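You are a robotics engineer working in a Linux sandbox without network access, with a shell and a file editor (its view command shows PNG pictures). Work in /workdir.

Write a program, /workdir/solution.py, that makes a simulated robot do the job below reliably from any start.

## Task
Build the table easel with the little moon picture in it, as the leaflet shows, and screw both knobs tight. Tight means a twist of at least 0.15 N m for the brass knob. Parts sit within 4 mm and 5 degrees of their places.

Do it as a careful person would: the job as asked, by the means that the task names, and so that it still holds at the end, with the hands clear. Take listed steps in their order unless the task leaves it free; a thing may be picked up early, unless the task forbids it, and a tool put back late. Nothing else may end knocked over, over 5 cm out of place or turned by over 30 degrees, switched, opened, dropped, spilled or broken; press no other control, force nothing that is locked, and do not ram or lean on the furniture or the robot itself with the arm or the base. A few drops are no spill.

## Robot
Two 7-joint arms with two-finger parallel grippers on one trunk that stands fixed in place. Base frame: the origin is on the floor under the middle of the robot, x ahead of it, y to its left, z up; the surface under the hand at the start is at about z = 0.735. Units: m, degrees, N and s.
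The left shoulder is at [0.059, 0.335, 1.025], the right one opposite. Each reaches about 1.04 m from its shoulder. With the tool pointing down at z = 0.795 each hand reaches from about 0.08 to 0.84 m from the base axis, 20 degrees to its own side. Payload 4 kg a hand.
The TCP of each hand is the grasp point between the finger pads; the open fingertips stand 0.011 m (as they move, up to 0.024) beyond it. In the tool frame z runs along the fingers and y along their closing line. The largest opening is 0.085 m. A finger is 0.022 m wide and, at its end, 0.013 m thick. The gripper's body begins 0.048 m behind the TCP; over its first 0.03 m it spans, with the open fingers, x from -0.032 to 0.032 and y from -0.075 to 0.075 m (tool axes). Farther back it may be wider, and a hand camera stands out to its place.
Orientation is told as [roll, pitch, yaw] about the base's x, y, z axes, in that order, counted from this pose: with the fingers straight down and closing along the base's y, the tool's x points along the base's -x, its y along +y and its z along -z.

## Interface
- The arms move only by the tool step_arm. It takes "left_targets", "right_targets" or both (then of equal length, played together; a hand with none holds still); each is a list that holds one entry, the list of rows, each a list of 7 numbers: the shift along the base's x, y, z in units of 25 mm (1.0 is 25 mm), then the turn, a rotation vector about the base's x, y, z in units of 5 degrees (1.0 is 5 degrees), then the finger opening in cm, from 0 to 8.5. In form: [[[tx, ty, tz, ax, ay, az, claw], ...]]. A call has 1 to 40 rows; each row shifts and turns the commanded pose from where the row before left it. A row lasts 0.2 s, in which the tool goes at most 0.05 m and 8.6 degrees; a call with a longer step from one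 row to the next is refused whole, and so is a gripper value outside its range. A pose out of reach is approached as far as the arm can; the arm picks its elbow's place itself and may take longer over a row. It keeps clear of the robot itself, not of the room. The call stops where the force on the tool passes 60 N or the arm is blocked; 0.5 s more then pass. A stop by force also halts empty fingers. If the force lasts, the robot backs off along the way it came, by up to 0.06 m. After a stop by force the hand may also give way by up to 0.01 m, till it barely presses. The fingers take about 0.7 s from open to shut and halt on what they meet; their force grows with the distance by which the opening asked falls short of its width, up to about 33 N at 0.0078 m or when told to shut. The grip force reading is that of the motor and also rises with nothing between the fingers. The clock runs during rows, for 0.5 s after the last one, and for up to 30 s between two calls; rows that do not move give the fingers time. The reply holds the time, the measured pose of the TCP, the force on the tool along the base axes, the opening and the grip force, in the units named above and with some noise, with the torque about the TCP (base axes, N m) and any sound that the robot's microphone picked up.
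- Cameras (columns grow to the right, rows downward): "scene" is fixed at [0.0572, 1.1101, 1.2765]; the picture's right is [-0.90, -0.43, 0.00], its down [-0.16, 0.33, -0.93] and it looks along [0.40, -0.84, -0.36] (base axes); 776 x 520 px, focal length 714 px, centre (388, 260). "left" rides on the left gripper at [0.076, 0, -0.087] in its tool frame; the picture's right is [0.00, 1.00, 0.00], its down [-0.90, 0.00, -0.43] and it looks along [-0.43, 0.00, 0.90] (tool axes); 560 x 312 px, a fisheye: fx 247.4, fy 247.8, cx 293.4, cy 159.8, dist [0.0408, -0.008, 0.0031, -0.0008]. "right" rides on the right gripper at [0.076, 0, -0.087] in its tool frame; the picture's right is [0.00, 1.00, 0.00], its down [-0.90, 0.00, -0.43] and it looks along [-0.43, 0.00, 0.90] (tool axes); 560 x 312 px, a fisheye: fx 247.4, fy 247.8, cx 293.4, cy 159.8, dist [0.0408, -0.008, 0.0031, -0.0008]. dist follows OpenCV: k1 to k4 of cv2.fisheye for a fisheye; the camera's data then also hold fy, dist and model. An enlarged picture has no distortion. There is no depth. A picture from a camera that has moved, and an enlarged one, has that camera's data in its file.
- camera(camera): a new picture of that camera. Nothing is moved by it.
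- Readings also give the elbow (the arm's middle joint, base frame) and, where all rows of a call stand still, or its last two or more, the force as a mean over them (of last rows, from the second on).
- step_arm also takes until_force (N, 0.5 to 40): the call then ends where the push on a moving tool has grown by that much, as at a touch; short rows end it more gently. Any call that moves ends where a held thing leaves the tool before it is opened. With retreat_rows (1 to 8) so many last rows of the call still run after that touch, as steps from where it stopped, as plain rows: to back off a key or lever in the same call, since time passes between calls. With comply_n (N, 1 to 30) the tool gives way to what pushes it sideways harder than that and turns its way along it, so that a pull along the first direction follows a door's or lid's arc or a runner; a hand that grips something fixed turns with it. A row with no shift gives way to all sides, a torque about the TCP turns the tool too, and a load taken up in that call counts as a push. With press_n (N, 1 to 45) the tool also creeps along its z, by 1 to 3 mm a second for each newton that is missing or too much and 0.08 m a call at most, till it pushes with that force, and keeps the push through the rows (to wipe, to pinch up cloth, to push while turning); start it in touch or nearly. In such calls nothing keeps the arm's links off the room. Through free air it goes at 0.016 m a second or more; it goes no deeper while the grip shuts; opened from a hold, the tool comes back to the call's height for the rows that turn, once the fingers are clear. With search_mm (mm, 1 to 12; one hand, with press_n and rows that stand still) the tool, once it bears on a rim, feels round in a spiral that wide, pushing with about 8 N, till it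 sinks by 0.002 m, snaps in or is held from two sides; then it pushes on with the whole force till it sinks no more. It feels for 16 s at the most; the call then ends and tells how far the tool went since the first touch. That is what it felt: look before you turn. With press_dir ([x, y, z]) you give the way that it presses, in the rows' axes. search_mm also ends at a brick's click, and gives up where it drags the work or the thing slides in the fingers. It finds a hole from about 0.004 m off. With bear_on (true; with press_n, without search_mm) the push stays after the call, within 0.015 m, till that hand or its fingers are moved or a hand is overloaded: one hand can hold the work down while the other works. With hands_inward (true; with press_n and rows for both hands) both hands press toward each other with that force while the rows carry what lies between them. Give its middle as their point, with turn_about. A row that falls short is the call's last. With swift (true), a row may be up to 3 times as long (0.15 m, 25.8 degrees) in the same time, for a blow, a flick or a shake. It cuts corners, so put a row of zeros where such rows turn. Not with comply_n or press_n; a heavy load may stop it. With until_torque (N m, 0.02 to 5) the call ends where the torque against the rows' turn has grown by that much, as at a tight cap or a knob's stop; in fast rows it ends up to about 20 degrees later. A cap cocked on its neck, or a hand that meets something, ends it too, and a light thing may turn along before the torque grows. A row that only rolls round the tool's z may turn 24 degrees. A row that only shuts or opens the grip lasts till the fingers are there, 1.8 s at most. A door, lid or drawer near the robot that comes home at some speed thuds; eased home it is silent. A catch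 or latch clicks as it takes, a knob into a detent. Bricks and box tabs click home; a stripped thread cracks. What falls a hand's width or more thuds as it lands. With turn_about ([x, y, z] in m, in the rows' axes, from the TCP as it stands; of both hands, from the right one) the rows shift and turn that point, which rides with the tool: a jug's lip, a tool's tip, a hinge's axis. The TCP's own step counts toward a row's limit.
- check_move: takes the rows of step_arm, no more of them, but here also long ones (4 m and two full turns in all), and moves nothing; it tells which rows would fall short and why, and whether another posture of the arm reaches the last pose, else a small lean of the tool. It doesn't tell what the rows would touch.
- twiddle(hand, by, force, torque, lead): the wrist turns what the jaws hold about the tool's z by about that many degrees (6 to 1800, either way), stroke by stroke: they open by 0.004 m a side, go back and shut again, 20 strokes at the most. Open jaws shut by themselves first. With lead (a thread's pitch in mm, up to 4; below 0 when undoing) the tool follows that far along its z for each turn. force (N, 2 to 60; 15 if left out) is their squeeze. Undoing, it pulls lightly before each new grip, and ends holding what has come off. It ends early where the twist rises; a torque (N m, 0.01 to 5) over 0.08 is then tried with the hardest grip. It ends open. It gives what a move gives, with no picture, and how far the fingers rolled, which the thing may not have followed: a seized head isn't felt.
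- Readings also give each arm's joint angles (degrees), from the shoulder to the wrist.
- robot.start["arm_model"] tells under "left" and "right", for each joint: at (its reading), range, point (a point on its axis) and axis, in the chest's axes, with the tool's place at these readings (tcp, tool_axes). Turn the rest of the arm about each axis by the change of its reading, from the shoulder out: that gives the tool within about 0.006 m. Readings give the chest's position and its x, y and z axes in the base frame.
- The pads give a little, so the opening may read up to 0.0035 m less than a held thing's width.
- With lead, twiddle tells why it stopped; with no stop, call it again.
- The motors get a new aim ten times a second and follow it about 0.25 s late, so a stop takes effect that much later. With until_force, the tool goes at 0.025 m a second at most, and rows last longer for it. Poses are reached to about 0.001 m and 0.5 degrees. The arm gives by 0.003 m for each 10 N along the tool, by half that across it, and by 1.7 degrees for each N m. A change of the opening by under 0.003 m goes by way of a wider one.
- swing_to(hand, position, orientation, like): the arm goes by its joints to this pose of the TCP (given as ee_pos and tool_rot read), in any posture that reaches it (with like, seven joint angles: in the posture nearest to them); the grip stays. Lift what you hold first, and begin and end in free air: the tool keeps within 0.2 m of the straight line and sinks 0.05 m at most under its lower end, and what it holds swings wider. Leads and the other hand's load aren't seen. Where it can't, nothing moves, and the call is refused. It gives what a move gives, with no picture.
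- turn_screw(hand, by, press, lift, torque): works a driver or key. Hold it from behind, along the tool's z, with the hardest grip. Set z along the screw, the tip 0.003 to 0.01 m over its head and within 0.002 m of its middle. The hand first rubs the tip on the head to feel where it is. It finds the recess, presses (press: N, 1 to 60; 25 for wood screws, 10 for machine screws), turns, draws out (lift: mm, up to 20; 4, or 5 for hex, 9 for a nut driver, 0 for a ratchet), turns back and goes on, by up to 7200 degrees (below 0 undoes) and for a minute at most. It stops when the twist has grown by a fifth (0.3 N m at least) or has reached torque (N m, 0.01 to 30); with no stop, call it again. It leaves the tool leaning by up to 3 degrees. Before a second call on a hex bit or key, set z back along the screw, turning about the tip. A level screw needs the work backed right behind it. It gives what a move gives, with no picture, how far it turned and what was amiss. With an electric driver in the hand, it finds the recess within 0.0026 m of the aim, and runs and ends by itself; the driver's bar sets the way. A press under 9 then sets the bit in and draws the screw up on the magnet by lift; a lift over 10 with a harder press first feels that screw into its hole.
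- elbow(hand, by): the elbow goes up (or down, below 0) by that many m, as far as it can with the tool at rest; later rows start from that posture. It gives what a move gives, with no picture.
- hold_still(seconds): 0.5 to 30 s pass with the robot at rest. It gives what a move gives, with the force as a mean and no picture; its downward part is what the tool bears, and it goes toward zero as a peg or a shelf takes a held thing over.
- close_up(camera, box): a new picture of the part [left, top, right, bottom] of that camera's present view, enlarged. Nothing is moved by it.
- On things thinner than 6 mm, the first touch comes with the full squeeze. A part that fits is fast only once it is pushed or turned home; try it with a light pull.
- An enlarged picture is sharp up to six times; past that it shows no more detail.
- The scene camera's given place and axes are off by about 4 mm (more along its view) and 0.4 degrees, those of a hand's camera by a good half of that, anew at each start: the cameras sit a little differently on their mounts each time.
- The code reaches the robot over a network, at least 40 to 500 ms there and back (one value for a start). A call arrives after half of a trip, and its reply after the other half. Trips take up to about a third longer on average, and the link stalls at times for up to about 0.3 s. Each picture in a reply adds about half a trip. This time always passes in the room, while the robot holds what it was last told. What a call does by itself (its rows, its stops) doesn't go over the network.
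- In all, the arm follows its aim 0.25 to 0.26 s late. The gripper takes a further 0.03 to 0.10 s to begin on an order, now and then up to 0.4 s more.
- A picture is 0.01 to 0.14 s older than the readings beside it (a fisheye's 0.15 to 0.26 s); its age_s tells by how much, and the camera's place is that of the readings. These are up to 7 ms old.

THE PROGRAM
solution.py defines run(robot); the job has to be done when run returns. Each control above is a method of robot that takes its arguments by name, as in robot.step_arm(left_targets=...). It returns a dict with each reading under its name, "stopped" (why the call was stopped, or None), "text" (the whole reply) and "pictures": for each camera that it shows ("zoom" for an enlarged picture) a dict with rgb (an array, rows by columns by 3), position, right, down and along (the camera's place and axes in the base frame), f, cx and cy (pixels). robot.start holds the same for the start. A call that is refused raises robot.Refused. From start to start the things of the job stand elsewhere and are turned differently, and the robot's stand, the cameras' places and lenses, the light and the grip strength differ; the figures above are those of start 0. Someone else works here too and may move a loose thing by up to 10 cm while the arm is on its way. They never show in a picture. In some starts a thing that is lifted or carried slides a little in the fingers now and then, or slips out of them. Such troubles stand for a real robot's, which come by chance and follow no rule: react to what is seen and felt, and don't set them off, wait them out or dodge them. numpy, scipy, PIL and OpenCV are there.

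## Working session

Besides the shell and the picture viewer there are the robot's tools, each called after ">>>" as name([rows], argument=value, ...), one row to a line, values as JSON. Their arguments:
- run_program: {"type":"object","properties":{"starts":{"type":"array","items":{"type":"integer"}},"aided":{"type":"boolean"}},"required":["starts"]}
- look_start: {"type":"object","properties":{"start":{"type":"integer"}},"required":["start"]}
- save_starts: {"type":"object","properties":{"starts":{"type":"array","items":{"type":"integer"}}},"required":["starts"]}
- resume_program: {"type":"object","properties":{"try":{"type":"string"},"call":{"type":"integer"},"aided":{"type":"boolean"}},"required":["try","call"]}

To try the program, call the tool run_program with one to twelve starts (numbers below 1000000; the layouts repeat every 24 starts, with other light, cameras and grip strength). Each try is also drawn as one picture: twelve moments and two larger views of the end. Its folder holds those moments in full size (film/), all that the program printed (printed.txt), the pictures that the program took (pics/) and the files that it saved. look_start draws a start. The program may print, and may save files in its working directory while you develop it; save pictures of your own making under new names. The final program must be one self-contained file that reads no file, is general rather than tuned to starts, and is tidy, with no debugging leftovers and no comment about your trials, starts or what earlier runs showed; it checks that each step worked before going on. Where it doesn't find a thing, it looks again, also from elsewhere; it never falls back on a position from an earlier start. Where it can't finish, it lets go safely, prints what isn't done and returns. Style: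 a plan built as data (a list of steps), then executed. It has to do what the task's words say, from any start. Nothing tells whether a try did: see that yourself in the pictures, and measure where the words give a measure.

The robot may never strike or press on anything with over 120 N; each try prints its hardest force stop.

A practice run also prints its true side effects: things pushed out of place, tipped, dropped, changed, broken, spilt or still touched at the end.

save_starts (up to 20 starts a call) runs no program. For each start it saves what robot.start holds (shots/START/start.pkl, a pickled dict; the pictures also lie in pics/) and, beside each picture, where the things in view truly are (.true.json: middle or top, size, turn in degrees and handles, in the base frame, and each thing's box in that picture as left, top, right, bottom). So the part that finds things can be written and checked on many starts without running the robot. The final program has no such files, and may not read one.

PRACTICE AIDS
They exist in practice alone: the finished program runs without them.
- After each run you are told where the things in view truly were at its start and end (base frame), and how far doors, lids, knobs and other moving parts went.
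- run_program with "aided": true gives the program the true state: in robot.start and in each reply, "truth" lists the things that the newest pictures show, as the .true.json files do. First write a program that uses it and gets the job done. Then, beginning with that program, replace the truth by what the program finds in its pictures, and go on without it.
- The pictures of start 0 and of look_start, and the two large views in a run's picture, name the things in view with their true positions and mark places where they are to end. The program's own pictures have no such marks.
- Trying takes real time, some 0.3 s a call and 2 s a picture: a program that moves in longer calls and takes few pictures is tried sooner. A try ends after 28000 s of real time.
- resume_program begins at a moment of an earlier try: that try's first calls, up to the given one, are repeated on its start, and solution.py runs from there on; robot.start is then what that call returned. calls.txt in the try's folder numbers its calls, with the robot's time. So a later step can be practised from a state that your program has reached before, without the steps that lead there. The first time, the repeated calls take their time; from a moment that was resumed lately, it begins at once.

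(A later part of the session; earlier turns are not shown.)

View /tmp/m.png

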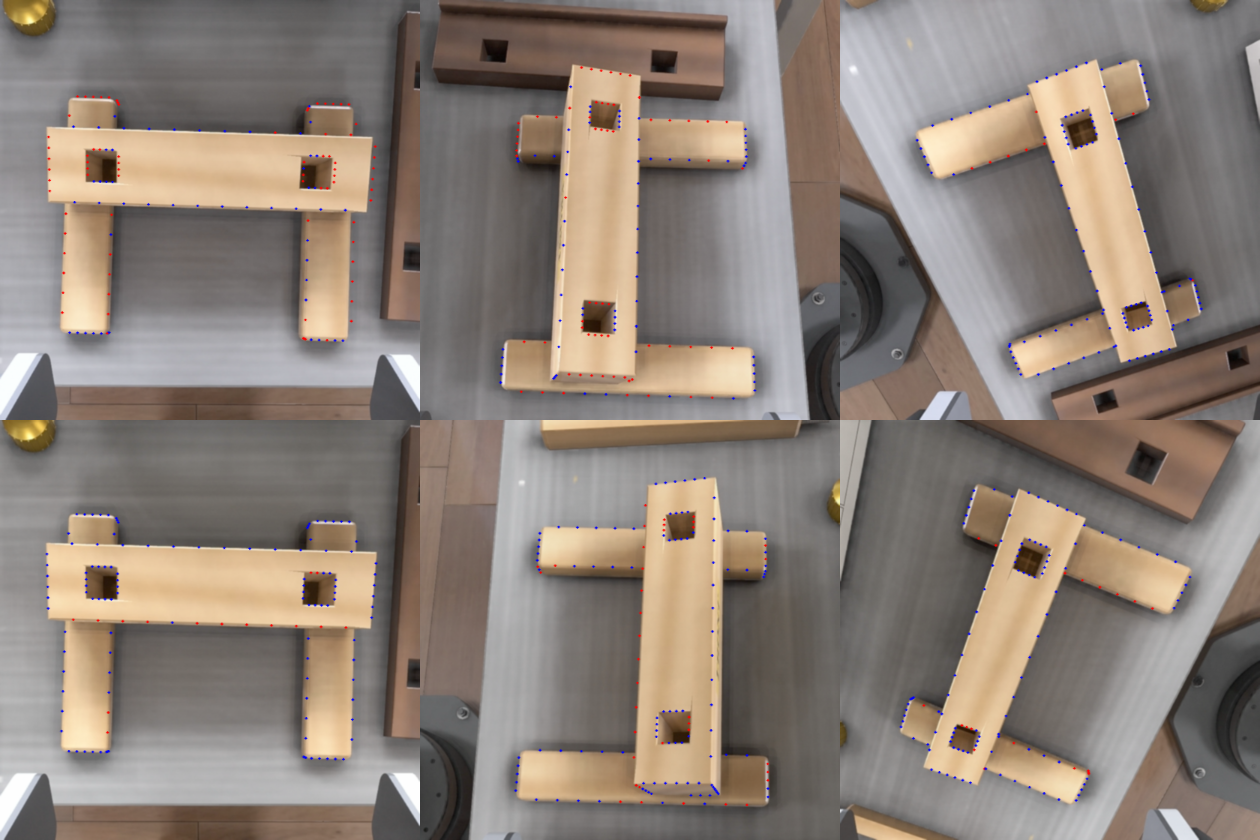

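```bash
cd /workdir/dev; export OMP_NUM_THREADS=1; cat > c4.py <<'EOF'
from u4 import *
for r in sys.argv[1:]:
    D=views(r); P=poses(r); ns=[n for n in sorted(D) if 'calibrate' in P[n][1]]
    cps=sorted(int(re.search(r'cp(\d+)',f)[1]) for f in glob.glob(f'/workdir/runs/{r}/cp*.pkl')); w=next(w for w in (checkpoint(r,c) for c in cps) if len(w.parts)>3); pose=w.parts[0].pose
    print(r,'lat',)
    for n in ns:
        v=mkview(D[n],[a for a in w.arms if a.name==D[n]['arm']][0].mount); cam=P[n][0][v.arm][0]@HAND_CAMERA
        q=fit(BASE,pose,[v],w.leaflet,(3,3,.01,.01,.01,.01),windows=MEDIUM)
        l=P[n-1][1]; print('  ',n,v.arm[0],'%.2f'%support(BASE,pose,[v],w.leaflet)[1],'off',((q-pose)[:2,3]*1e3).round(1),'given-reply',fmt(inverse(cam)@v.given),l.split()[2],re.search(r' n\d+',l)[0],re.search(r'F\[.*?\]',l)[0])
EOF
python3 c4.py 030_start83 028_start29 029_start67; python3 - <<'EOF'
import json,glob
for f in sorted(glob.glob('/workdir/runs/030_start83/pics/*.json'))[8:30:3]:
    d=json.load(open(f)); print(f[-18:],{k:d[k] for k in d if k in('age_s','clock')})
EOF
```

```text
030_start83 lat
   26 l 0.36 off [-0.9  1. ] given-reply (0.2 0.4 -0.6 | -0.0 0.1 0.0) step_arm  n11 F[0.0, -0.3, -0.2]
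   30 l 0.60 off [-1.  -0.3] given-reply (0.8 0.1 -0.7 | 0.0 0.0 0.0) step_arm  n5 F[0.0, -0.3, 0.2]
   34 l 0.90 off [ 0.  -0.1] given-reply (-0.2 0.5 -1.0 | -0.1 0.1 0.1) step_arm  n3 F[0.5, -0.1, 0.0]
   37 r 0.84 off [0.3 0.2] given-reply (-0.0 0.2 0.3 | 0.1 -0.0 0.0) step_arm  n11 F[0.9, -0.5, 0.6]
   43 r 0.78 off [0.4 0.4] given-reply (0.2 -0.3 0.4 | 0.0 0.0 0.1) step_arm  n2 F[-0.1, 0.5, 0.1]
   47 r 0.90 off [-0.  0.] given-reply (-0.3 0.3 0.6 | 0.1 0.1 -0.0) step_arm  n3 F[-0.7, 0.0, 0.3]
   63 l 0.93 off [-0.2 -0. ] given-reply (-0.2 0.5 -0.7 | -0.0 0.0 0.1) step_arm  n11 F[0.4, -0.7, 0.5]
   69 l 0.60 off [-0.9 -0.2] given-reply (0.4 0.2 -0.7 | 0.0 0.0 0.0) step_arm  n2 F[0.7, 0.6, 0.5]
   73 l 0.76 off [-0.5  0.1] given-reply (-0.5 0.7 -0.4 | 0.0 -0.0 0.1) step_arm  n3 F[-0.1, -0.3, -0.7]
   76 r 0.87 off [ 0.3 -0. ] given-reply (0.0 -0.1 0.0 | 0.1 0.0 -0.0) step_arm  n11 F[-0.7, 0.5, -0.3]
   80 r 0.80 off [ 0.5 -0.1] given-reply (-0.3 0.1 -0.2 | -0.1 0.1 0.0) step_arm  n5 F[0.0, 0.2, 0.3]
   84 r 0.86 off [0.2 0.2] given-reply (-0.2 0.5 0.6 | 0.1 -0.0 0.0) step_arm  n2 F[0.2, -0.2, 0.1]
028_start29 lat
   26 l 0.44 off [ 0.7 -0.8] given-reply (0.6 0.4 -0.8 | 0.0 0.1 0.1) step_arm  n9 F[-0.2, 0.3, -0.3]
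   31 l 0.60 off [ 0.2 -1. ] given-reply (0.3 -0.5 -0.6 | 0.0 0.0 0.1) elbow  n0 F[0.6, 0.6, 0.9]
   34 l 0.79 off [-0.2 -0.4] given-reply (-0.0 1.0 -0.7 | -0.0 -0.0 0.1) elbow  n0 F[-0.2, -0.5, -0.7]
   38 r 0.46 off [0.8 0.8] given-reply (-0.9 0.2 0.1 | 0.1 0.0 0.0) step_arm  n14 F[0.4, -0.4, -0.1]
   43 r 0.65 off [ 0.8 -0.1] given-reply (-0.1 0.1 0.5 | 0.0 -0.0 0.1) elbow  n0 F[0.0, -0.6, -0.1]
   49 r 0.30 off [-1.1  1.1] given-reply (0.2 0.8 0.0 | 0.0 0.0 0.1) step_arm  n2 F[-0.1, 0.3, 0.2]
   64 l 0.84 off [0.1 0. ] given-reply (0.4 0.4 -1.0 | 0.0 0.0 0.1) step_arm  n13 F[0.4, 0.6, -0.2]
   69 l 0.83 off [ 0.3 -0.1] given-reply (0.4 -0.2 -0.8 | 0.0 -0.0 0.0) elbow  n0 F[0.1, -0.2, -0.2]
   73 l 0.58 off [ 0.3 -1. ] given-reply (0.4 0.9 -1.0 | -0.1 0.0 0.0) step_arm  n2 F[-0.5, 0.0, 0.0]
   77 r 0.89 off [-0. -0.] given-reply (-0.1 0.7 0.3 | 0.1 -0.0 0.0) step_arm  n14 F[-0.1, 0.9, 0.2]
   83 r 0.77 off [-0.4  0.3] given-reply (-0.9 -0.5 0.6 | -0.0 0.0 0.0) step_arm  n2 F[-0.1, 0.0, -0.4]
   87 r 0.81 off [-0.4  0.1] given-reply (0.2 0.4 0.5 | 0.1 -0.0 -0.0) step_arm  n4 F[-0.2, 1.2, 0.8]
029_start67 lat
   29 l 0.91 off [0.1 0.2] given-reply (-0.9 -0.3 -0.5 | 0.1 0.1 0.1) step_arm  n13 F[-0.3, -0.5, -0.2]
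   33 l 0.90 off [0.  0.3] given-reply (-0.5 0.3 -0.7 | 0.0 -0.1 -0.1) step_arm  n4 F[0.0, 0.9, 0.3]
   37 l 0.93 off [ 0.2 -0. ] given-reply (0.5 -0.1 -0.4 | -0.0 -0.0 0.1) step_arm  n4 F[0.2, 0.2, 1.3]
   40 r 0.92 off [-0.1 -0.1] given-reply (0.9 0.1 0.4 | 0.0 -0.1 -0.0) step_arm  n10 F[-0.5, -0.5, 0.3]
   44 r 0.92 off [-0.1  0. ] given-reply (0.3 0.1 0.4 | -0.0 0.1 0.0) step_arm  n5 F[0.5, -0.4, -0.9]
   48 r 0.89 off [-0.  -0.3] given-reply (0.0 -0.2 0.2 | 0.1 0.0 -0.1) step_arm  n3 F[-0.2, 0.2, 0.4]
pics/015_zoom.json {'age_s': 0.186}
pics/023_zoom.json {'age_s': 0.214}
pics/034_zoom.json {'age_s': 0.211}
pics/048_zoom.json {'age_s': 0.187}
pics/067_zoom.json {'age_s': 0.21}
pics/075_zoom.json {'age_s': 0.189}
pics/089_zoom.json {'age_s': 0.223}
pics/103_zoom.json {'age_s': 0.204}
```

```bash
cd /workdir; cat > /tmp/exp.py <<'EOF'
def calibrate(work, base, views):
    R=[]
    for arm in work.arms:
        for yaw, lean, azimuth in ((180, 15, 0), (90, 25, -90), (250, 10, -45)):
            work.go(arm, arm.within_reach(viewpoint(base.middle, 0.24, azimuth * arm.side, lean, yaw * arm.side)))
            p0=arm.pose; V=[work.picture(arm, [base]), work.picture(arm, [base])]
            work.order(arm,'hold_still',arm.aim,seconds=1.5); p1=arm.pose; V.append(work.picture(arm,[base])); R.append((p0,p1,V))
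        work.park(arm)
    base.pose = fit(BASE, base.pose, [V[-1] for *_,V in R], work.leaflet, windows=(8, 6, 4, 3, 2, 1, 1), calibrate=True)
    for p0,p1,V in R:
        print('tcp',_fmt(inverse(p0)@p1),'cam',[((v.given-V[-1].given)[:3,3]*1e3).round(1) for v in V[:2]],'off',[((fit(BASE,base.pose,[v],work.leaflet,(3,3,.01,.01,.01,.01),windows=MEDIUM)-base.pose)[:2,3]*1e3).round(1) for v in V])
    t=[work.robot.hold_still(seconds=0.5)['clock'] for _ in range(4)]; print(np.diff(t))
    raise Trouble('end')
EOF
./build.sh dev "MOST_TRIES=1" "_LAST=2"; cat /tmp/exp.py >> solution.py
```

```text
(no output)
```

>>> run_program(starts=[83,29], aided=true)

```text
start 83: the program ran to its end; ended at 131 s after 71 calls; force stops 0; side effects: none; picture: runs/031_start83/film.png
truly, at the start (base frame, m): easel base middle [0.549, -0.004, 0.761], turned 88.0 degrees; easel mast middle [0.573, 0.15, 0.742], turned -87.0 degrees; easel mast middle [0.603, 0.188, 0.742], turned -92.0 degrees; easel ledge middle [0.578, -0.129, 0.744], turned -4.0 degrees; easel top bar middle [0.517, -0.276, 0.744], turned -86.0 degrees; little moon picture middle [0.748, 0.28, 0.798], turned -69.0 degrees; brass knob middle [0.647, 0.237, 0.744], turned 35.0 degrees; brass knob middle [0.668, 0.096, 0.744], turned -11.0 degrees; leaflet middle [0.777, -0.15, 0.868], turned -90.0 degrees; sealed gold glitter bottle middle [0.53, 0.46, 0.793], turned -90.0 degrees
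truly, at the end (base frame, m): easel base middle [0.549, -0.004, 0.761], turned 88.0 degrees; easel mast middle [0.573, 0.15, 0.742], turned -87.0 degrees; easel mast middle [0.603, 0.188, 0.742], turned -92.0 degrees; easel ledge middle [0.578, -0.129, 0.744], turned -4.0 degrees; easel top bar middle [0.517, -0.276, 0.744], turned -86.0 degrees; little moon picture middle [0.748, 0.28, 0.798], turned -69.0 degrees; brass knob middle [0.647, 0.237, 0.744], turned 35.0 degrees; brass knob middle [0.668, 0.096, 0.744], turned -11.0 degrees; sealed gold glitter bottle middle [0.53, 0.46, 0.793], turned -90.0 degrees; sealed silver metallic bottle middle [0.62, 0.47, 0.786], turned -90.0 degrees; caddy handle middle [0.62, 0.54, 0.791], turned 90.0 degrees; sealed base coat jar middle [0.54, 0.54, 0.772], turned -90.0 degrees; wide chip brush middle [0.697, 0.501, 0.751], turned 0.0 degrees; picture holder middle [0.748, 0.28, 0.75], turned -69.0 degrees; leaflet middle [0.777, -0.15, 0.868], turned -90.0 degrees; round mirror bezel middle [0.37, -0.585, 0.742], turned 90.0 degrees
find the table
find the parts
tcp (0.2 -0.5 -0.2 | -0.1 -0.0 -0.1) cam [array([ 0. , -0.1, -0.1]), array([-0.1,  0. ,  0. ])] off [array([-0.1,  0.2]), array([-0.2,  0.1]), array([-0.1,  0.1])]
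tcp (0.3 -0.0 -0.0 | 0.1 -0.0 -0.1) cam [array([ 0. ,  0. , -0.2]), array([0., 0., 0.])] off [array([-0.3, -0.3]), array([-0.3, -0.3]), array([-0.3, -0.4])]
tcp (0.1 -0.0 0.1 | -0.0 -0.0 0.1) cam [array([0., 0., 0.]), array([0., 0., 0.])] off [array([-0.2, -0. ]), array([-0.2, -0. ]), array([-0.2, -0. ])]
tcp (0.2 0.4 -0.1 | 0.1 0.0 0.0) cam [array([ 0. ,  0. , -0.1]), array([-0.1,  0. ,  0.1])] off [array([ 0.2, -0.1]), array([0.2, 0.1]), array([0.2, 0. ])]
tcp (0.1 -0.1 0.1 | -0.1 -0.0 0.1) cam [array([ 0.1,  0. , -0.1]), array([ 0. ,  0. , -0.1])] off [array([ 0.3, -0.1]), array([ 0.3, -0.1]), array([ 0.3, -0.1])]
tcp (0.0 -0.0 -0.3 | 0.0 0.0 0.0) cam [array([ 0. ,  0.1, -0.1]), array([0. , 0. , 0.1])] off [array([0.1, 0.6]), array([0.2, 0.6]), array([0.1, 0.6])]
[1.4 1.4 1.3]
  end
not done: find the parts

start 29: the program ran to its end; ended at 111 s after 73 calls; force stops 0; side effects: none; picture: runs/031_start29/film.png
truly, at the start (base frame, m): easel base middle [0.625, 0.119, 0.761], turned -94.0 degrees; easel mast middle [0.662, 0.245, 0.742], turned -85.0 degrees; easel mast middle [0.641, 0.301, 0.742], turned -96.0 degrees; easel ledge middle [0.582, -0.067, 0.744], turned -90.0 degrees; easel top bar middle [0.654, -0.141, 0.744], turned -99.0 degrees; little moon picture middle [0.828, 0.333, 0.798], turned -65.0 degrees; brass knob middle [0.514, 0.167, 0.744], turned 64.0 degrees; brass knob middle [0.568, 0.358, 0.744], turned 80.0 degrees; sealed gold glitter bottle middle [0.58, 0.56, 0.793], turned -90.0 degrees; sealed silver metallic bottle middle [0.67, 0.57, 0.786], turned -90.0 degrees; sealed base coat jar middle [0.59, 0.64, 0.772], turned -90.0 degrees; caddy handle middle [0.67, 0.64, 0.791], turned 90.0 degrees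; wide chip brush middle [0.747, 0.601, 0.751], turned 0.0 degrees; picture holder middle [0.828, 0.333, 0.75], turned -65.0 degrees; leaflet middle [0.812, -0.007, 0.868], turned -91.0 degrees; narrow chip brush middle [0.815, 0.601, 0.751], turned 0.0 degrees
truly, at the end (base frame, m): easel base middle [0.625, 0.119, 0.761], turned -94.0 degrees; easel mast middle [0.662, 0.245, 0.742], turned -85.0 degrees; easel mast middle [0.641, 0.301, 0.742], turned -96.0 degrees; easel ledge middle [0.582, -0.067, 0.744], turned -90.0 degrees; easel top bar middle [0.654, -0.141, 0.744], turned -99.0 degrees; little moon picture middle [0.828, 0.333, 0.798], turned -65.0 degrees; brass knob middle [0.514, 0.167, 0.744], turned 64.0 degrees; brass knob middle [0.568, 0.358, 0.744], turned 80.0 degrees; sealed gold glitter bottle middle [0.58, 0.56, 0.793], turned -90.0 degrees; round mirror bezel middle [0.42, -0.485, 0.742], turned 90.0 degrees; sealed silver metallic bottle middle [0.67, 0.57, 0.786], turned -90.0 degrees; long gold ray middle [0.505, -0.579, 0.742], turned 3.0 degrees; caddy handle middle [0.67, 0.64, 0.791], turned 90.0 degrees; picture holder middle [0.828, 0.333, 0.75], turned -65.0 degrees; sealed base coat jar middle [0.59, 0.64, 0.772], turned -90.0 degrees; long gold ray middle [0.505, -0.632, 0.742], turned -2.0 degrees
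find the table
find the parts
tcp (0.0 -0.4 -0.1 | 0.0 0.0 0.0) cam [array([-0.1, -0.4, -0.1]), array([-0.1, -0.2, -0.1])] off [array([ 0. , -0.1]), array([-0.2, -0. ]), array([-0.1, -0.3])]
tcp (0.1 0.1 0.2 | 0.1 -0.0 -0.1) cam [array([0. , 0.1, 0. ]), array([ 0. ,  0. , -0.1])] off [array([ 0.1, -0.7]), array([-0.1, -0.7]), array([ 0.1, -0.5])]
tcp (0.3 -0.3 -0.1 | 0.0 0.0 0.0) cam [array([ 0.1, -0.2, -0.2]), array([ 0.1, -0.1, -0.3])] off [array([-0.1, -0.2]), array([-0.3,  0.2]), array([-0.2, -0.2])]
tcp (0.1 0.2 -0.2 | 0.0 0.0 0.0) cam [array([-0.1,  0.3, -0.2]), array([-0.1,  0.2, -0.1])] off [array([-0.2,  0.4]), array([-0.1,  0.3]), array([-0. ,  0.3])]
tcp (-0.0 0.1 -0.0 | 0.0 0.0 0.0) cam [array([-0.1,  0. ,  0.1]), array([0. , 0. , 0.1])] off [array([0.2, 0.6]), array([0.3, 0.4]), array([0.2, 0.3])]
tcp (0.2 -0.0 -0.1 | 0.0 -0.0 -0.1) cam [array([-0.2,  0.2,  0. ]), array([-0.1,  0.1,  0. ])] off [array([-0.2,  0.4]), array([0. , 0.2]), array([-0. ,  0.2])]
[1.1 1.  1.1]
  end
not done: find the parts
```

```bash
cd /workdir; cat > /tmp/e.py <<'EOF'
import sys; sys.path.insert(0,'dev'); from sub import sub
sub('src/60_finding.py','support(BASE, base.pose, [view], work.leaflet)[1] for view in views[-6:])','support(BASE, base.pose, [view], work.leaflet, 1.5)[1] for view in views[-6:])')
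EOF
python3 /tmp/e.py; python3 dev/tw.py 029_start49 | cut -c1-330 | head -60; grep -E "sits knob" runs/029_start49/trace.txt | cut -c1-130;  python3 dev/fin.py 029_start49
```

```text
029_start49

== 9 screw the first knob tight call 358 cpu68 [265] [259] [260] [261] [260] [259] [196] [63] [71S-0.02]
   425 press z45.6: 0.13/26.3/44 0.01/25.2/44 0.11/25.2/43 0.17/25.2/42 0.19/25.6/42 0.19/25.6/42 0.19/25.8/41
== 11 screw the second knob tight call 494 cpu75 [280] [260] [260] [260] [260] [261] [196] [63] [44S-0.03]
   561 press z45.8: 0.10/26.3/45 0.04/26.3/44 -0.02/25.3/43 0.12/25.3/43 0.17/25.6/42 0.17/25.6/42
   575 press z45.4: 0.06/26.0/44 0.01/25.8/43 0.18/25.1/43 0.21/25.9/42 0.16/25.9/42
   588 press z45.9: 0.08/25.9/45 0.04/25.5/44 0.12/25.3/43 0.24/25.6/43 0.10/25.6/43 0.15/26.1/42 0.12/26.1/41
   601 press z44.9: 0.13/25.1/44 0.16/25.7/44 0.14/26.0/43 0.11/26.0/43 0.08/26.0/42 0.05/26.0/42 [2S-0.11]
   619 press z46.1: 0.17/25.6/45 0.13/26.0/44 0.11/26.0/44 0.07/26.0/44 0.03/26.0/43 -0.01/25.1/42
   632 press z45.4: 0.21/25.5/45 0.13/25.5/44 0.12/26.1/44 0.09/26.1/43 0.08/26.1/42 -0.02/26.1/42 -0.05/25.3/41 [0S-0.06]
   650 press z45.0: -0.03/25.7/44 0.18/25.1/43 0.13/26.0/42 0.08/26.0/42
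   659 press z45.4: -0.00/25.7/44 0.13/25.4/44 0.19/25.5/43 0.11/26.1/42 0.12/26.1/42 0.05/26.1/41
   670 press z45.2: -0.02/25.6/44 0.21/25.6/44 0.15/25.6/43 0.11/25.5/43 0.13/25.5/42 0.10/25.5/42
   684 press z45.5: -0.01/25.3/45 0.12/25.4/44 0.21/26.0/43 0.13/26.0/42 0.07/26.0/42 [9S-0.11]
   703 press z45.8: 0.18/25.4/45 0.15/26.1/44 0.13/26.1/44 0.07/26.1/44 0.07/26.1/43 -0.01/25.2/42
   714 press z45.0: 0.19/25.5/44 0.14/26.2/44 0.14/26.2/43 0.14/26.2/43 0.08/26.2/42 0.08/26.2/41
   728 press z45.2: 0.04/25.3/44 0.21/25.4/43 0.17/26.0/43 0.13/26.0/42 0.06/26.0/42
   738 press z45.3: 0.02/26.1/44 0.12/25.2/44 0.15/26.0/43 0.10/26.0/42 0.09/26.0/42 [10S-0.10]
   754 press z46.0: 0.13/25.9/45 0.07/26.1/44 0.10/26.1/44 0.03/25.5/43 0.05/25.2/42 0.16/25.7/41
   768 press z45.7: 0.08/25.8/44 -0.08/25.8/44 0.16/25.3/43 0.20/26.1/42 0.04/26.1/42
   778 press z44.9: 0.05/26.1/44 0.04/25.4/43 0.21/26.0/42 0.12/26.0/42 0.11/26.0/42 0.13/26.3/41
   792 press z44.6: 0.01/25.7/44 0.10/24.9/43 0.16/25.9/42 0.14/25.9/42 0.09/25.9/42 [8S-0.13]
   809 press z44.7: 0.21/25.9/44 0.15/25.9/44 0.10/26.0/43 0.11/26.0/43 0.02/26.0/42 0.02/25.0/41
   820 press z44.8: 0.20/25.3/44 0.14/25.3/44 0.15/25.9/43 0.12/25.9/43 0.13/25.9/42 0.07/25.9/42 0.12/25.9/42
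   834 press z45.8: 0.08/25.2/45 0.16/25.8/44 0.09/25.8/43 0.09/26.5/43 0.12/26.5/43 0.09/26.5/42 0.05/25.9/42
   849 press z45.1: 0.13/25.8/45 0.14/26.0/44 0.12/26.5/44 0.11/26.5/43 0.08/26.5/43 0.06/26.5/42 0.04/25.7/42 0.30/25.7/42 0.25/25.7/42 0.25/26.4/42
!! TROUBLE the knob does not sit down on the bar screw_tight
== 11 screw the second knob tight call 869 cpu78 [4S-0.10]
   892 press z45.1: 0.18/25.3/44 0.18/25.8/44 0.15/25.8/44 0.15/25.9/43 0.08/25.9/43 0.08/25.9/42 0.05/25.9/42
   904 press z44.8: -0.01/25.4/44 0.18/25.5/43 0.12/25.5/42 0.10/25.8/42 0.15/25.8/41
   916 press z45.6: -0.01/25.6/45 0.13/25.4/44 0.14/25.7/43 0.10/25.7/43 0.08/25.7/42 0.06/25.7/42 -0.02/25.6/41 [9S-0.10]
   934 press z45.6: 0.16/25.6/45 0.09/26.2/44 0.16/26.2/44 0.10/26.2/43 0.06/26.2/43 0.01/25.6/42 0.11/25.0/41
   946 press z44.9: 0.10/25.6/44 0.09/26.0/43 0.10/26.0/42 -0.01/25.5/42 0.11/25.6/41
   958 press z45.1: 0.18/25.5/44 0.08/25.9/44 0.13/25.9/43 0.05/25.9/42 0.05/25.9/42 -0.02/25.2/41
   969 press z44.6: 0.14/25.6/44 0.12/26.0/43 0.08/26.0/42 0.03/26.0/42 -0.01/25.2/41 [8S-0.10]
   987 press z45.0: 0.19/25.7/44 0.14/25.7/44 0.12/26.3/43 0.05/26.3/42 0.05/26.3/42 -0.01/25.5/41
   998 press z44.4: 0.21/25.6/43 0.18/25.6/43 0.14/26.0/43 0.11/26.0/42 0.05/26.0/42 0.03/25.5/41
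   1012 press z45.3: 0.19/25.5/44 0.22/25.6/44 0.17/25.6/44 0.12/26.1/43 0.10/26.1/43 0.08/26.1/43 0.01/26.1/42 0.02/25.1/41 [2S-0.12]
   1031 press z44.9: 0.19/25.4/44 0.20/25.6/44 0.14/25.6/43 0.13/25.9/42 0.11/25.9/42 0.07/25.9/42 0.10/25.9/41
   1045 press z44.7: -0.02/25.3/43 0.21/25.4/43 0.15/25.4/42 0.16/25.9/42 0.11/25.9/41 0.10/25.9/41
   1059 press z45.8: -0.03/25.4/45 0.22/25.4/44 0.22/25.4/44 0.20/26.2/44 0.09/26.2/43 0.07/26.2/42 0.07/26.2/42 0.01/25.6/41 [11S-0.15]
   1081 press z45.1: 0.16/25.9/44 0.12/26.1/43 0.09/26.1/43 0.02/26.1/42 0.03/25.2/42 0.19/25.7/41
   1095 press z44.9: 0.05/25.9/44 0.02/25.6/43 0.15/25.2/43 0.19/25.2/42 0.14/25.7/42 0.14/26.2/41
   1106 press z45.0: 0.10/26.0/44 -0.01/25.7/43 0.20/25.4/43 0.23/25.5/42 0.17/25.5/42 0.13/26.0/41 0.20/26.0/41 0.17/26.0/41 0.14/26.0/41
   1123 press z44.7: -0.03/24.9/43 0.22/25.5/42 0.14/25.5/42 0.13/25.9/42 0.12/25.9/41 [11S-0.13]
   1141 press z44.9: 0.20/25.5/44 0.17/26.1/43 0.12/26.1/43 0.06/26.1/42 0.04/26.1/42 -0.04/25.1/41
   1152 press z44.2: 0.25/25.6/43 0.13/25.6/42 0.11/26.0/42 0.10/26.0/42 0.07/26.0/41
   1162 press z43.9: 0.01/25.8/43 0.23/25.6/42 0.19/25.5/42 0.15/25.9/41
   1173 press z44.6: 0.06/25.7/44 0.02/25.7/43 0.16/25.1/42 0.19/25.9/42 0.13/26.1/42 0.14/26.1/41 0.16/26.1/41 [17S-0.13]
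   1193 press z44.6: 0.20/25.6/44 0.14/25.9/43 0.15/25.9/43 0.13/25.9/42 0.04/25.9/42 0.04/25.6/41 0.13/25.2/41
   1208 press z44.3: 0.17/25.7/43 0.15/26.1/43 0.12/26.1/42 0.11/26.1/42 0.05/26.1/41 0.03/25.1/41 0.23/25.4/41
   1223 press z43.9: 0.17/26.2/43 0.09/26.2/42 0.05/26.2/42 -0.02/25.6/41 0.23/25.6/41 0.21/25.6/41 0.24/25.7/41
   1238 press z44.8: 0.06/26.2/44 -0.04/25.6/43 0.19/25.6/42 0.13/26.1/41 0.16/26.1/41 [1S-0.08]
   1257 press z44.6: 0.04/26.2/44 0.08/25.3/43 0.11/25.3/42 0.14/26.0/42 0.07/26.0/41 0.06/26.0/40
   1268 press z44.6: 0.01/25.5/44 0.22/25.2/43 0.27/25.7/43 0.14/25.7/42 0.12/26.2/42 0.12/26.2/41
   1279 press z44.4: 0.03/25.4/43 0.15/25.0/43 0.23/25.7/43 0.16/25.7/42 0.01/25.9/42 0.11/25.9/41 0.09/25.9/41
   1293 press z45.1: -0.01/25.6/44 0.20/25.8/43 0.08/25.8/43 0.16/25.8/42 0.09/25.8/41 0.06/25.8/41 0.02/25.8/41 0.33/25.8/41 0.36/25.8/41
!! TROUBLE the knob does not sit down on the bar screw_tight
== 11 screw the second knob tight call 1314 cpu81 [0S-0.07]
   sits knob True (0.2 0.1 -1.4 | 0.0 -0.0 -0.0) [0.88]
   sits knob True (-1.3 -0.7 -1.0 | 0.0 0.0 0.0) [0.94]
   sits knob True (0.3 -0.5 -0.5 | -0.0 0.0 -0.0) [0.82]
   sits knob False (2.9 -0.1 4.1 | 0.0 -0.0 -0.0) [0.69]
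   sits knob False (4.9 3.6 0.3 | 0.0 -0.0 0.0) [0.68, 0.96]
   sits knob False (2.2 3.2 -0.5 | 0.0 -0.0 0.0) [0.41, 0.96, 0.62]
   sits knob False (3.7 3.0 -0.6 | -0.0 0.0 -0.0) [0.64]
   sits knob False (4.4 5.5 0.7 | 0.0 -0.0 0.0) [0.66, 0.95]
   sits knob False (0.5 4.4 -0.7 | 0.0 0.0 0.0) [0.46, 0.95, 0.66]
   sits knob True (-0.2 2.1 -1.6 | -0.0 0.0 0.0) [0.88]
029_start49 1625 yaw38 led(-0 -0 -1|0 t10) bar(0 0 0|0 t10) pic(-1 0 -0|0 t11)
```

```bash
cd /workdir; wc -l src/*; cat build.sh; cat src/10_geometry.py src/20_shapes.py
```

```text
   168 src/10_geometry.py
   213 src/20_shapes.py
   279 src/25_vision.py
   228 src/30_arms.py
   344 src/40_workplace.py
   367 src/50_handling.py
   209 src/60_finding.py
   314 src/70_mounting.py
   157 src/80_plan.py
  2279 total
#!/bin/bash
# build.sh [dev] [extra python lines]
cd /workdir; cat src/*.py > solution.py
if [ "$1" = dev ]; then cat dev/tail.py >> solution.py; shift; for l in "$@"; do echo "$l" >> solution.py; done; fi
python3 -m py_compile solution.py
"""Build the table easel with the moon picture in it and screw both knobs tight.

The hand cameras find every part by fitting its edges; each move is simulated for reach and
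clearance before it is made. PLAN, at the end of the file, lists the steps.
Units are metres, degrees and newtons; a pose is a 4 x 4 matrix in the base frame.
"""
import copy
import functools
import itertools
from collections import Counter, namedtuple
from contextlib import contextmanager

import cv2
import numpy as np
from scipy.spatial.transform import Rotation

MM = 0.001
X, Y, Z = np.eye(3)
TABLE_Z = 0.735


class Trouble(Exception):
    """A step did not work out; it may be tried again."""


def first(results):
    """The first result that is one, or None."""
    return next(filter(None, results), None)


# ---------------------------------------------------------------- geometry

def unit(v):
    return v / (np.linalg.norm(v, axis=-1, keepdims=True) + 1e-12)


def cross(a, b):
    return a[..., [1, 2, 0]] * b[..., [2, 0, 1]] - a[..., [2, 0, 1]] * b[..., [1, 2, 0]]


def wrap(angle):
    return (angle + 180.0) % 360.0 - 180.0


def rodrigues(vector):
    return cv2.Rodrigues(np.asarray(vector, float))[0]


def rotation_vector(matrix):
    return Rotation.from_matrix(matrix[:3, :3]).as_rotvec()


def frame(position=(0, 0, 0), axes=None):
    pose = np.eye(4)
    pose[:3, 3] = position
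    if axes is not None:
        pose[:3, :3] = axes
    return pose


def shift(x=0.0, y=0.0, z=0.0):
    return frame((x, y, z))


def spin(axis, angle):
    return frame(axes=rodrigues(np.radians(angle) * axis))


def inverse(pose):
    return frame(-pose[:3, 3] @ pose[:3, :3], pose[:3, :3].T)


def apply(pose, points):
    return np.asarray(points) @ pose[:3, :3].T + pose[:3, 3]


def on_table(x, y, yaw):
    return shift(x, y, TABLE_Z) @ spin(Z, yaw)


def heading(direction):
    return np.degrees(np.arctan2(direction[1], direction[0]))


def distance(a, b):
    return np.linalg.norm(a[:3, 3] - b[:3, 3])


def angle_between(a, b):
    return np.degrees(np.arccos(np.clip(((a[:3, :3] * b[:3, :3]).sum() - 1) / 2, -1, 1)))


def tilt_between(a, b):
    """The angle between two directions."""
    return np.degrees(np.arccos(np.clip(a @ b, -1, 1)))


def about(point, change):
    """The same change of pose, with its turn made about a point."""
    return frame(point) @ change @ frame(-np.asarray(point))


def tipping(a, b):
    """The least turn that brings one direction onto another."""
    return spin(unit(cross(a, b)), tilt_between(a, b))


class Boxes:
    """A set of oriented boxes, for clearance and for lines of sight."""

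    def __init__(self, poses=(), halves=()):
        self.poses = np.reshape(np.asarray(poses, float), (-1, 4, 4))
        self.halves = np.reshape(np.asarray(halves, float), (-1, 3))

    @classmethod
    def spans(cls, *spans):
        """Boxes along the axes, each given as (x0, x1, y0, y1, z0, z1) in mm."""
        ends = np.reshape(np.array(spans, float), (-1, 3, 2)) * MM
        return cls([frame(middle) for middle in ends.mean(2)], np.abs(ends[..., 1] - ends[..., 0]) / 2)

    @classmethod
    def join(cls, sets):
        sets = [cls(), *sets]
        return cls(np.concatenate([s.poses for s in sets]), np.concatenate([s.halves for s in sets]))

    def __add__(self, other):
        return Boxes.join([self, other])

    def at(self, pose):
        return Boxes(pose @ self.poses, self.halves)

    def grown(self, by):
        return Boxes(self.poses, np.maximum(self.halves + by, 1e-5))

    def corners(self):
        signs = np.array(list(itertools.product((-1, 1), repeat=3)))
        local = signs * self.halves[:, None]
        return local @ self.poses[:, :3, :3].transpose(0, 2, 1) + self.poses[:, None, :3, 3]

    def gap(self, other, enough=0.05):
        """The least separation of the two sets, below 0 where they overlap, at most `enough`."""
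        offset = self.poses[None, :, :3, 3] - other.poses[:, None, :3, 3]
        outside = np.maximum(np.abs(offset @ other.poses[:, :3, :3]) - other.halves[:, None], 0)
        j, i = np.nonzero(outside ** 2 @ np.ones(3) < (np.linalg.norm(self.halves, axis=1) + enough) ** 2)
        if not len(i):
            return enough
        a, b = self.poses[i, :3, :3].transpose(0, 2, 1), other.poses[j, :3, :3].transpose(0, 2, 1)
        crossed = cross(a[:, :, None], b[:, None]).reshape(-1, 9, 3)
        crossed = np.where(np.linalg.norm(crossed, axis=2, keepdims=True) > 1e-3, unit(crossed), a[:, :1])
        axes = np.concatenate([a, b, crossed], axis=1).transpose(0, 2, 1)
        apart = (np.abs(offset[j, i][:, None] @ axes) - self.halves[i][:, None] @ np.abs(a @ axes)
                 - other.halves[j][:, None] @ np.abs(b @ axes))
        return min(enough, apart[:, 0].max(1).min())

    def contain(self, points):
        local = (points[None] - self.poses[:, None, :3, 3]) @ self.poses[:, :3, :3]
        return (np.abs(local) < self.halves[:, None]).all(2).any(0)

    def hide(self, points, eye):
        """For each point, whether a box lies between it and the eye."""
        axes = self.poses[:, :3, :3]
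        start = (points[None] - self.poses[:, None, :3, 3]) @ axes
        way = (eye - points)[None] @ axes + 1e-12
        low, high = (-self.halves[:, None] - start) / way, (self.halves[:, None] - start) / way
        enter, leave = np.minimum(low, high).max(2), np.maximum(low, high).min(2)
        return ((enter < leave) & (leave > 0) & (enter < 1)).any(0)


# ---------------------------------------------------------------- the parts and their edges

GRAZING = 0.12
SEAT = shift(z=0.0495) @ spin(X, -10)
MAST_X = (-0.05, 0.05)
MAST_LENGTH = 0.158
STUD_LENGTH = 0.022
SOCKET_DEPTH = 0.035
PLATE = 0.012
ALL_ROUND = range(0, 360, 30)


def edge(a, b, one, other, rounding=0.0, count=None):
    """Samples along an edge: point, tangent, the normals of both faces, and (rounding, 0, 0)."""
    count = count or max(2, round(np.sqrt(np.linalg.norm(b - a) / MM)))
    return np.array([[a + (b - a) * (k + 1) / (count + 1), unit(b - a), one, other, rounding * X]
                     for k in range(count)])


def box_edges(boxes, rounding=0.0):
    """The outer edges of a set of boxes."""
    found = []
    for pose, half in zip(boxes.poses, boxes.halves):
        for k, s, t in itertools.product(range(3), (-1, 1), (-1, 1)):
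            along, one, other = np.roll(pose[:3, :3].T, -k, axis=0)
            length, out, up = np.roll(half, -k)
            middle = pose[:3, 3] + s * out * one + t * up * other
            found.append(edge(middle - length * along, middle + length * along, s * one, t * other, rounding * MM))
    found = np.concatenate(found)
    aside = 0.3 * MM * (found[:, 2] - found[:, 3])
    return found[~(boxes.contain(found[:, 0] + aside) | boxes.contain(found[:, 0] - aside))]


def figure(pose, corners, count=None):
    """The rim of a hole or a painted figure in the xy plane of a pose; corners in mm."""
    points, normal = apply(pose, np.c_[corners, np.zeros(len(corners))] * MM), pose[:3, 2]
    return np.concatenate([edge(a, b, normal, normal, count=count) for a, b in zip(points, np.roll(points, 1, 0))])


def square(pose, side):
    return figure(pose, np.array([(-1, -1), (1, -1), (1, 1), (-1, 1)]) * side / 2)


def circle(pose, radius, count=16):
    angles = np.arange(count) * 2 * np.pi / count
    return figure(pose, np.c_[np.cos(angles), np.sin(angles)] * radius / np.cos(np.pi / count), 1)


def turned(rings, count=48):
    """Samples on a smooth round surface; a ring is (radius, height, tilt of its normal)."""
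    found = []
    for (radius, height, tilt), angle in itertools.product(rings, np.arange(count) * 2 * np.pi / count):
        outward = np.array([np.cos(angle), np.sin(angle), 0])
        normal = outward * np.cos(np.radians(tilt)) + Z * np.sin(np.radians(tilt))
        found.append([(radius * outward + height * Z) * MM, 0 * X, normal, normal, 0 * X])
    return np.array(found)


def pale_wood(hue, saturation, brightness):
    return ((hue > 20) & (hue < 80) & (saturation > 0.13)) | (brightness > 1.3)


def dark_wood(hue, saturation, brightness):
    return (hue < 32) & (saturation > 0.13)


def brass(hue, saturation, brightness):
    return (hue > 32) & (hue < 60) & (saturation > 0.5)


class Shape:
    """A rigid thing: its boxes, edges and colour, and its broad piece that shows from above.

    `rests` are the ways it can lie, each with the number of quarter turns that bring it to the first, its
    usual one. After any of the `spins` about its z it looks the same.
    """

    def __init__(self, name, boxes, edges, colour=None, rests=((0, np.eye(4)),), spins=(0,), inset=0.9):
        self.name, self.boxes, self.edges = name, boxes, np.concatenate(edges)
        self.colour, self.rests, self.spins = colour, rests, spins
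        self.rest, self.top = rests[0][1], (self, np.eye(4))
        self.inner = boxes.grown(-inset * MM)
        self.core = (self.inner.corners()[0] + self.inner.poses[0, :3, 3]) / 2
        self.middle, self.lengthwise = self.core.mean(0), np.eye(3)[boxes.halves[0].argmax()]

    def laid(self, pose):
        """The nearest way to rest on the table: its number of quarter turns, and the pose."""
        turns, rest = max(((turns, rest @ spin(Z, angle)) for turns, rest in self.rests for angle in self.spins),
                          key=lambda way: way[1][2, :3] @ pose[2, :3] - 0.01 * abs(TABLE_Z + way[1][2, 3] - pose[2, 3]))
        level = pose @ about(self.middle, tipping(rest[2, :3], pose[2, :3]))
        return turns, shift(z=TABLE_Z + rest[2, 3] - level[2, 3]) @ level

    def near(self, a, b, metres, degrees):
        """Whether two poses of the thing are about the same."""
        turn = tilt_between(a[:3, 2], b[:3, 2]) if len(self.spins) > 1 else angle_between(a, b)
        return turn < degrees and np.linalg.norm(apply(a, self.middle) - apply(b, self.middle)) < metres

    def lies_flat(self, pose):
        return self.near(pose, self.laid(pose)[1], 2 * MM, 4)

    def carrying(self, riders):
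        """This shape with others fixed to it, each given with its pose in this one's frame."""
        whole = copy.copy(self)
        for shape, pose in riders:
            edges = shape.edges.copy()
            edges[:, :4] = edges[:, :4] @ pose[:3, :3].T
            edges[:, 0] += pose[:3, 3]
            whole.edges = np.concatenate([whole.edges, edges])
            whole.boxes, whole.inner = whole.boxes + shape.boxes.at(pose), whole.inner + shape.inner.at(pose)
            if shape.boxes.halves[0, 0] > 0.05 and pose[2, 3] > whole.top[1][2, 3]:
                whole.top = shape, pose
        return whole

    def outline(self, eye):
        """Points and tangents of the edges that show from an eye, in the thing's own frame."""
        points, tangents, one, other, rounding = self.edges.transpose(1, 0, 2)
        sight = unit(eye - points)
        facing = np.array([(one * sight).sum(1), (other * sight).sum(1)])
        smooth = ~tangents.any(1)
        shown = np.where(smooth, np.abs(facing[0] - 0.02) < 0.07, facing.max(0) > GRAZING)
        tangents = np.where(smooth[:, None], unit(np.cross(one, sight)), tangents)
        rim = unit(np.cross(tangents, sight))
        rim *= np.sign((rim * (one + other)).sum(1, keepdims=True))
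        bulge = np.where(facing.min(0)[:, None] < GRAZING, rim, unit(one + other))
        points = points + rounding[:, :1] * (bulge - one - other)
        shown[shown] = ~self.inner.hide(points[shown], eye)
        return points[shown], tangents[shown]


def resting(boxes, *ways):
    """Rests on the table, from their numbers of quarter turns and their orientations."""
    return [(turns, shift(z=-boxes.at(turn).corners()[..., 2].min()) @ turn) for turns, turn in ways]


def slat_rests(boxes, overturned):
    """A slat is righted by way of standing it on one end."""
    return resting(boxes, (0, np.eye(4)), (2, spin(X, overturned)), (2, spin(X, 90)), (2, spin(X, -90)),
                   (1, spin(Y, 90)), (1, spin(Y, -90)))


def base_shape():
    block = Boxes.spans((-75, 75, -17, 17, -40, 0)).at(SEAT)
    feet = Boxes.spans((-79, -53, -49, 81, 0, 11), (53, 79, -49, 81, 0, 11))
    bevels = box_edges(feet, 2.2)
    sockets = [square(SEAT @ shift(x), 14.4) for x in MAST_X]
    return Shape('base', block + feet, [box_edges(block), bevels[bevels[:, 0, 2] > MM], *sockets], pale_wood)


def mast_shape():
    wood, stud = Boxes.spans((-7, 7, -7, 7, 0, 158)), Boxes.spans((-2.5, 2.5, -2.5, 2.5, 158, 180))
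    edges = box_edges(wood, 2.0)
    edges[edges[:, 1, 2] != 0, 4] = 0
    thread = turned([(3, height, 0) for height in range(161, 175, 3)])
    return Shape('mast', wood + stud, [edges, thread], pale_wood, resting(wood, (0, spin(Y, 90))), (0, 90, 180, 270))


def ledge_shape():
    boxes = Boxes.spans((-85, 85, -29, 14, 0, 12), (-85, 85, -29, -24, 12, 18))
    holes = [square(shift(x, 0, PLATE), 15.2) for x in MAST_X]
    return Shape('ledge', boxes, [box_edges(boxes), *holes], dark_wood, slat_rests(boxes, 189))


def bar_shape():
    boxes = Boxes.spans((-70, 70, -29, 14, 6, 18), (-70, 70, -29, -24, 0, 6), (-70, 70, 9, 14, 0, 6))
    holes = [circle(shift(x, 0, 0.018), 4) for x in MAST_X]
    return Shape('top bar', boxes, [box_edges(boxes), *holes], pale_wood, slat_rests(boxes, 180))


def picture_shape(thickness=15.0, moon_radii=(11.9, 16.4)):
    boxes = Boxes.spans((-75, 75, -thickness / 2, thickness / 2, 0, 110))
    moon = [circle(shift(-0.042, -0.0075, 0.0812) @ spin(X, 90), radius) for radius in moon_radii]
    return Shape('picture', boxes, [box_edges(boxes), *moon], rests=[(0, shift(z=0.008))] + resting(
        boxes, (0, np.eye(4)), (1, spin(X, -90)), (1, spin(X, 90))))


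def holder_shape():
    boxes = Boxes.spans((-40, 40, -35, 35, 0, 8), (-40, 40, -18, -9, 8, 30), (-40, 40, 9, 18, 8, 30))
    return Shape('picture holder', boxes, [box_edges(boxes)])


def knob_shape():
    side = [(12.6, height, 0) for height in (2, 5, 8, 11)] + [(12.6, 12, tilt) for tilt in range(7, 36, 7)]
    dome = [(16.2 * np.cos(a), 1.8 + 16.2 * np.sin(a), np.degrees(a)) for a in np.radians(range(39, 86, 7))]
    foot, shoulder = circle(np.eye(4), 12.6, 24), circle(shift(z=0.012), 12.6, 24)
    foot[:, 2], foot[:, 3] = unit(foot[:, 0]), -Z
    shoulder[:, 2] = shoulder[:, 3] = foot[:, 2]
    rests = (0, np.eye(4)), (1, shift(z=0.0128) @ spin(Y, 90)), (2, shift(z=0.018) @ spin(Y, 180))
    return Shape('knob', Boxes.spans((-12, 12, -12, 12, 0, 18)), [turned(side + dome), foot, shoulder], brass,
                 rests, ALL_ROUND, inset=3.5)


def leaflet_shape():
    face = spin(X, -29.5) @ spin(X, 90)
    boxes = Boxes.spans((-210, 210, 0, 302, -5, 0)).at(face) + Boxes.spans(
        (-210, 210, 150, 193, 0, 262), (-210, 210, 100, 150, 0, 170), (-210, 210, 50, 100, 0, 82))
    panels = [figure(face, [(x, y), (x + 101, y), (x + 101, y + 132), (x, y + 132)], 4)
              for x in (-202, -101, 0, 101) for y in (9, 141)]
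    border = figure(face, [(-210, 0), (210, 0), (210, 302), (-210, 302)], 20)
    return Shape('leaflet', boxes, [border, *panels])


def table_shape():
    """The table's top, from its front edge on, with the wall and the window sill behind it."""
    boxes = Boxes.spans((0, 440, -900, 1200, -60, 0), (440, 600, -900, 1200, -60, 1200),
                        (372, 440, -900, 1200, 108, 146))
    return Shape('table', boxes, [edge(-0.4 * Y, 0.5 * Y, Z, -X, count=90)])


BASE, MAST, LEDGE, BAR = base_shape(), mast_shape(), ledge_shape(), bar_shape()
PICTURE, HOLDER, KNOB = picture_shape(), holder_shape(), knob_shape()
LEAFLET, TABLE = leaflet_shape(), table_shape()
```

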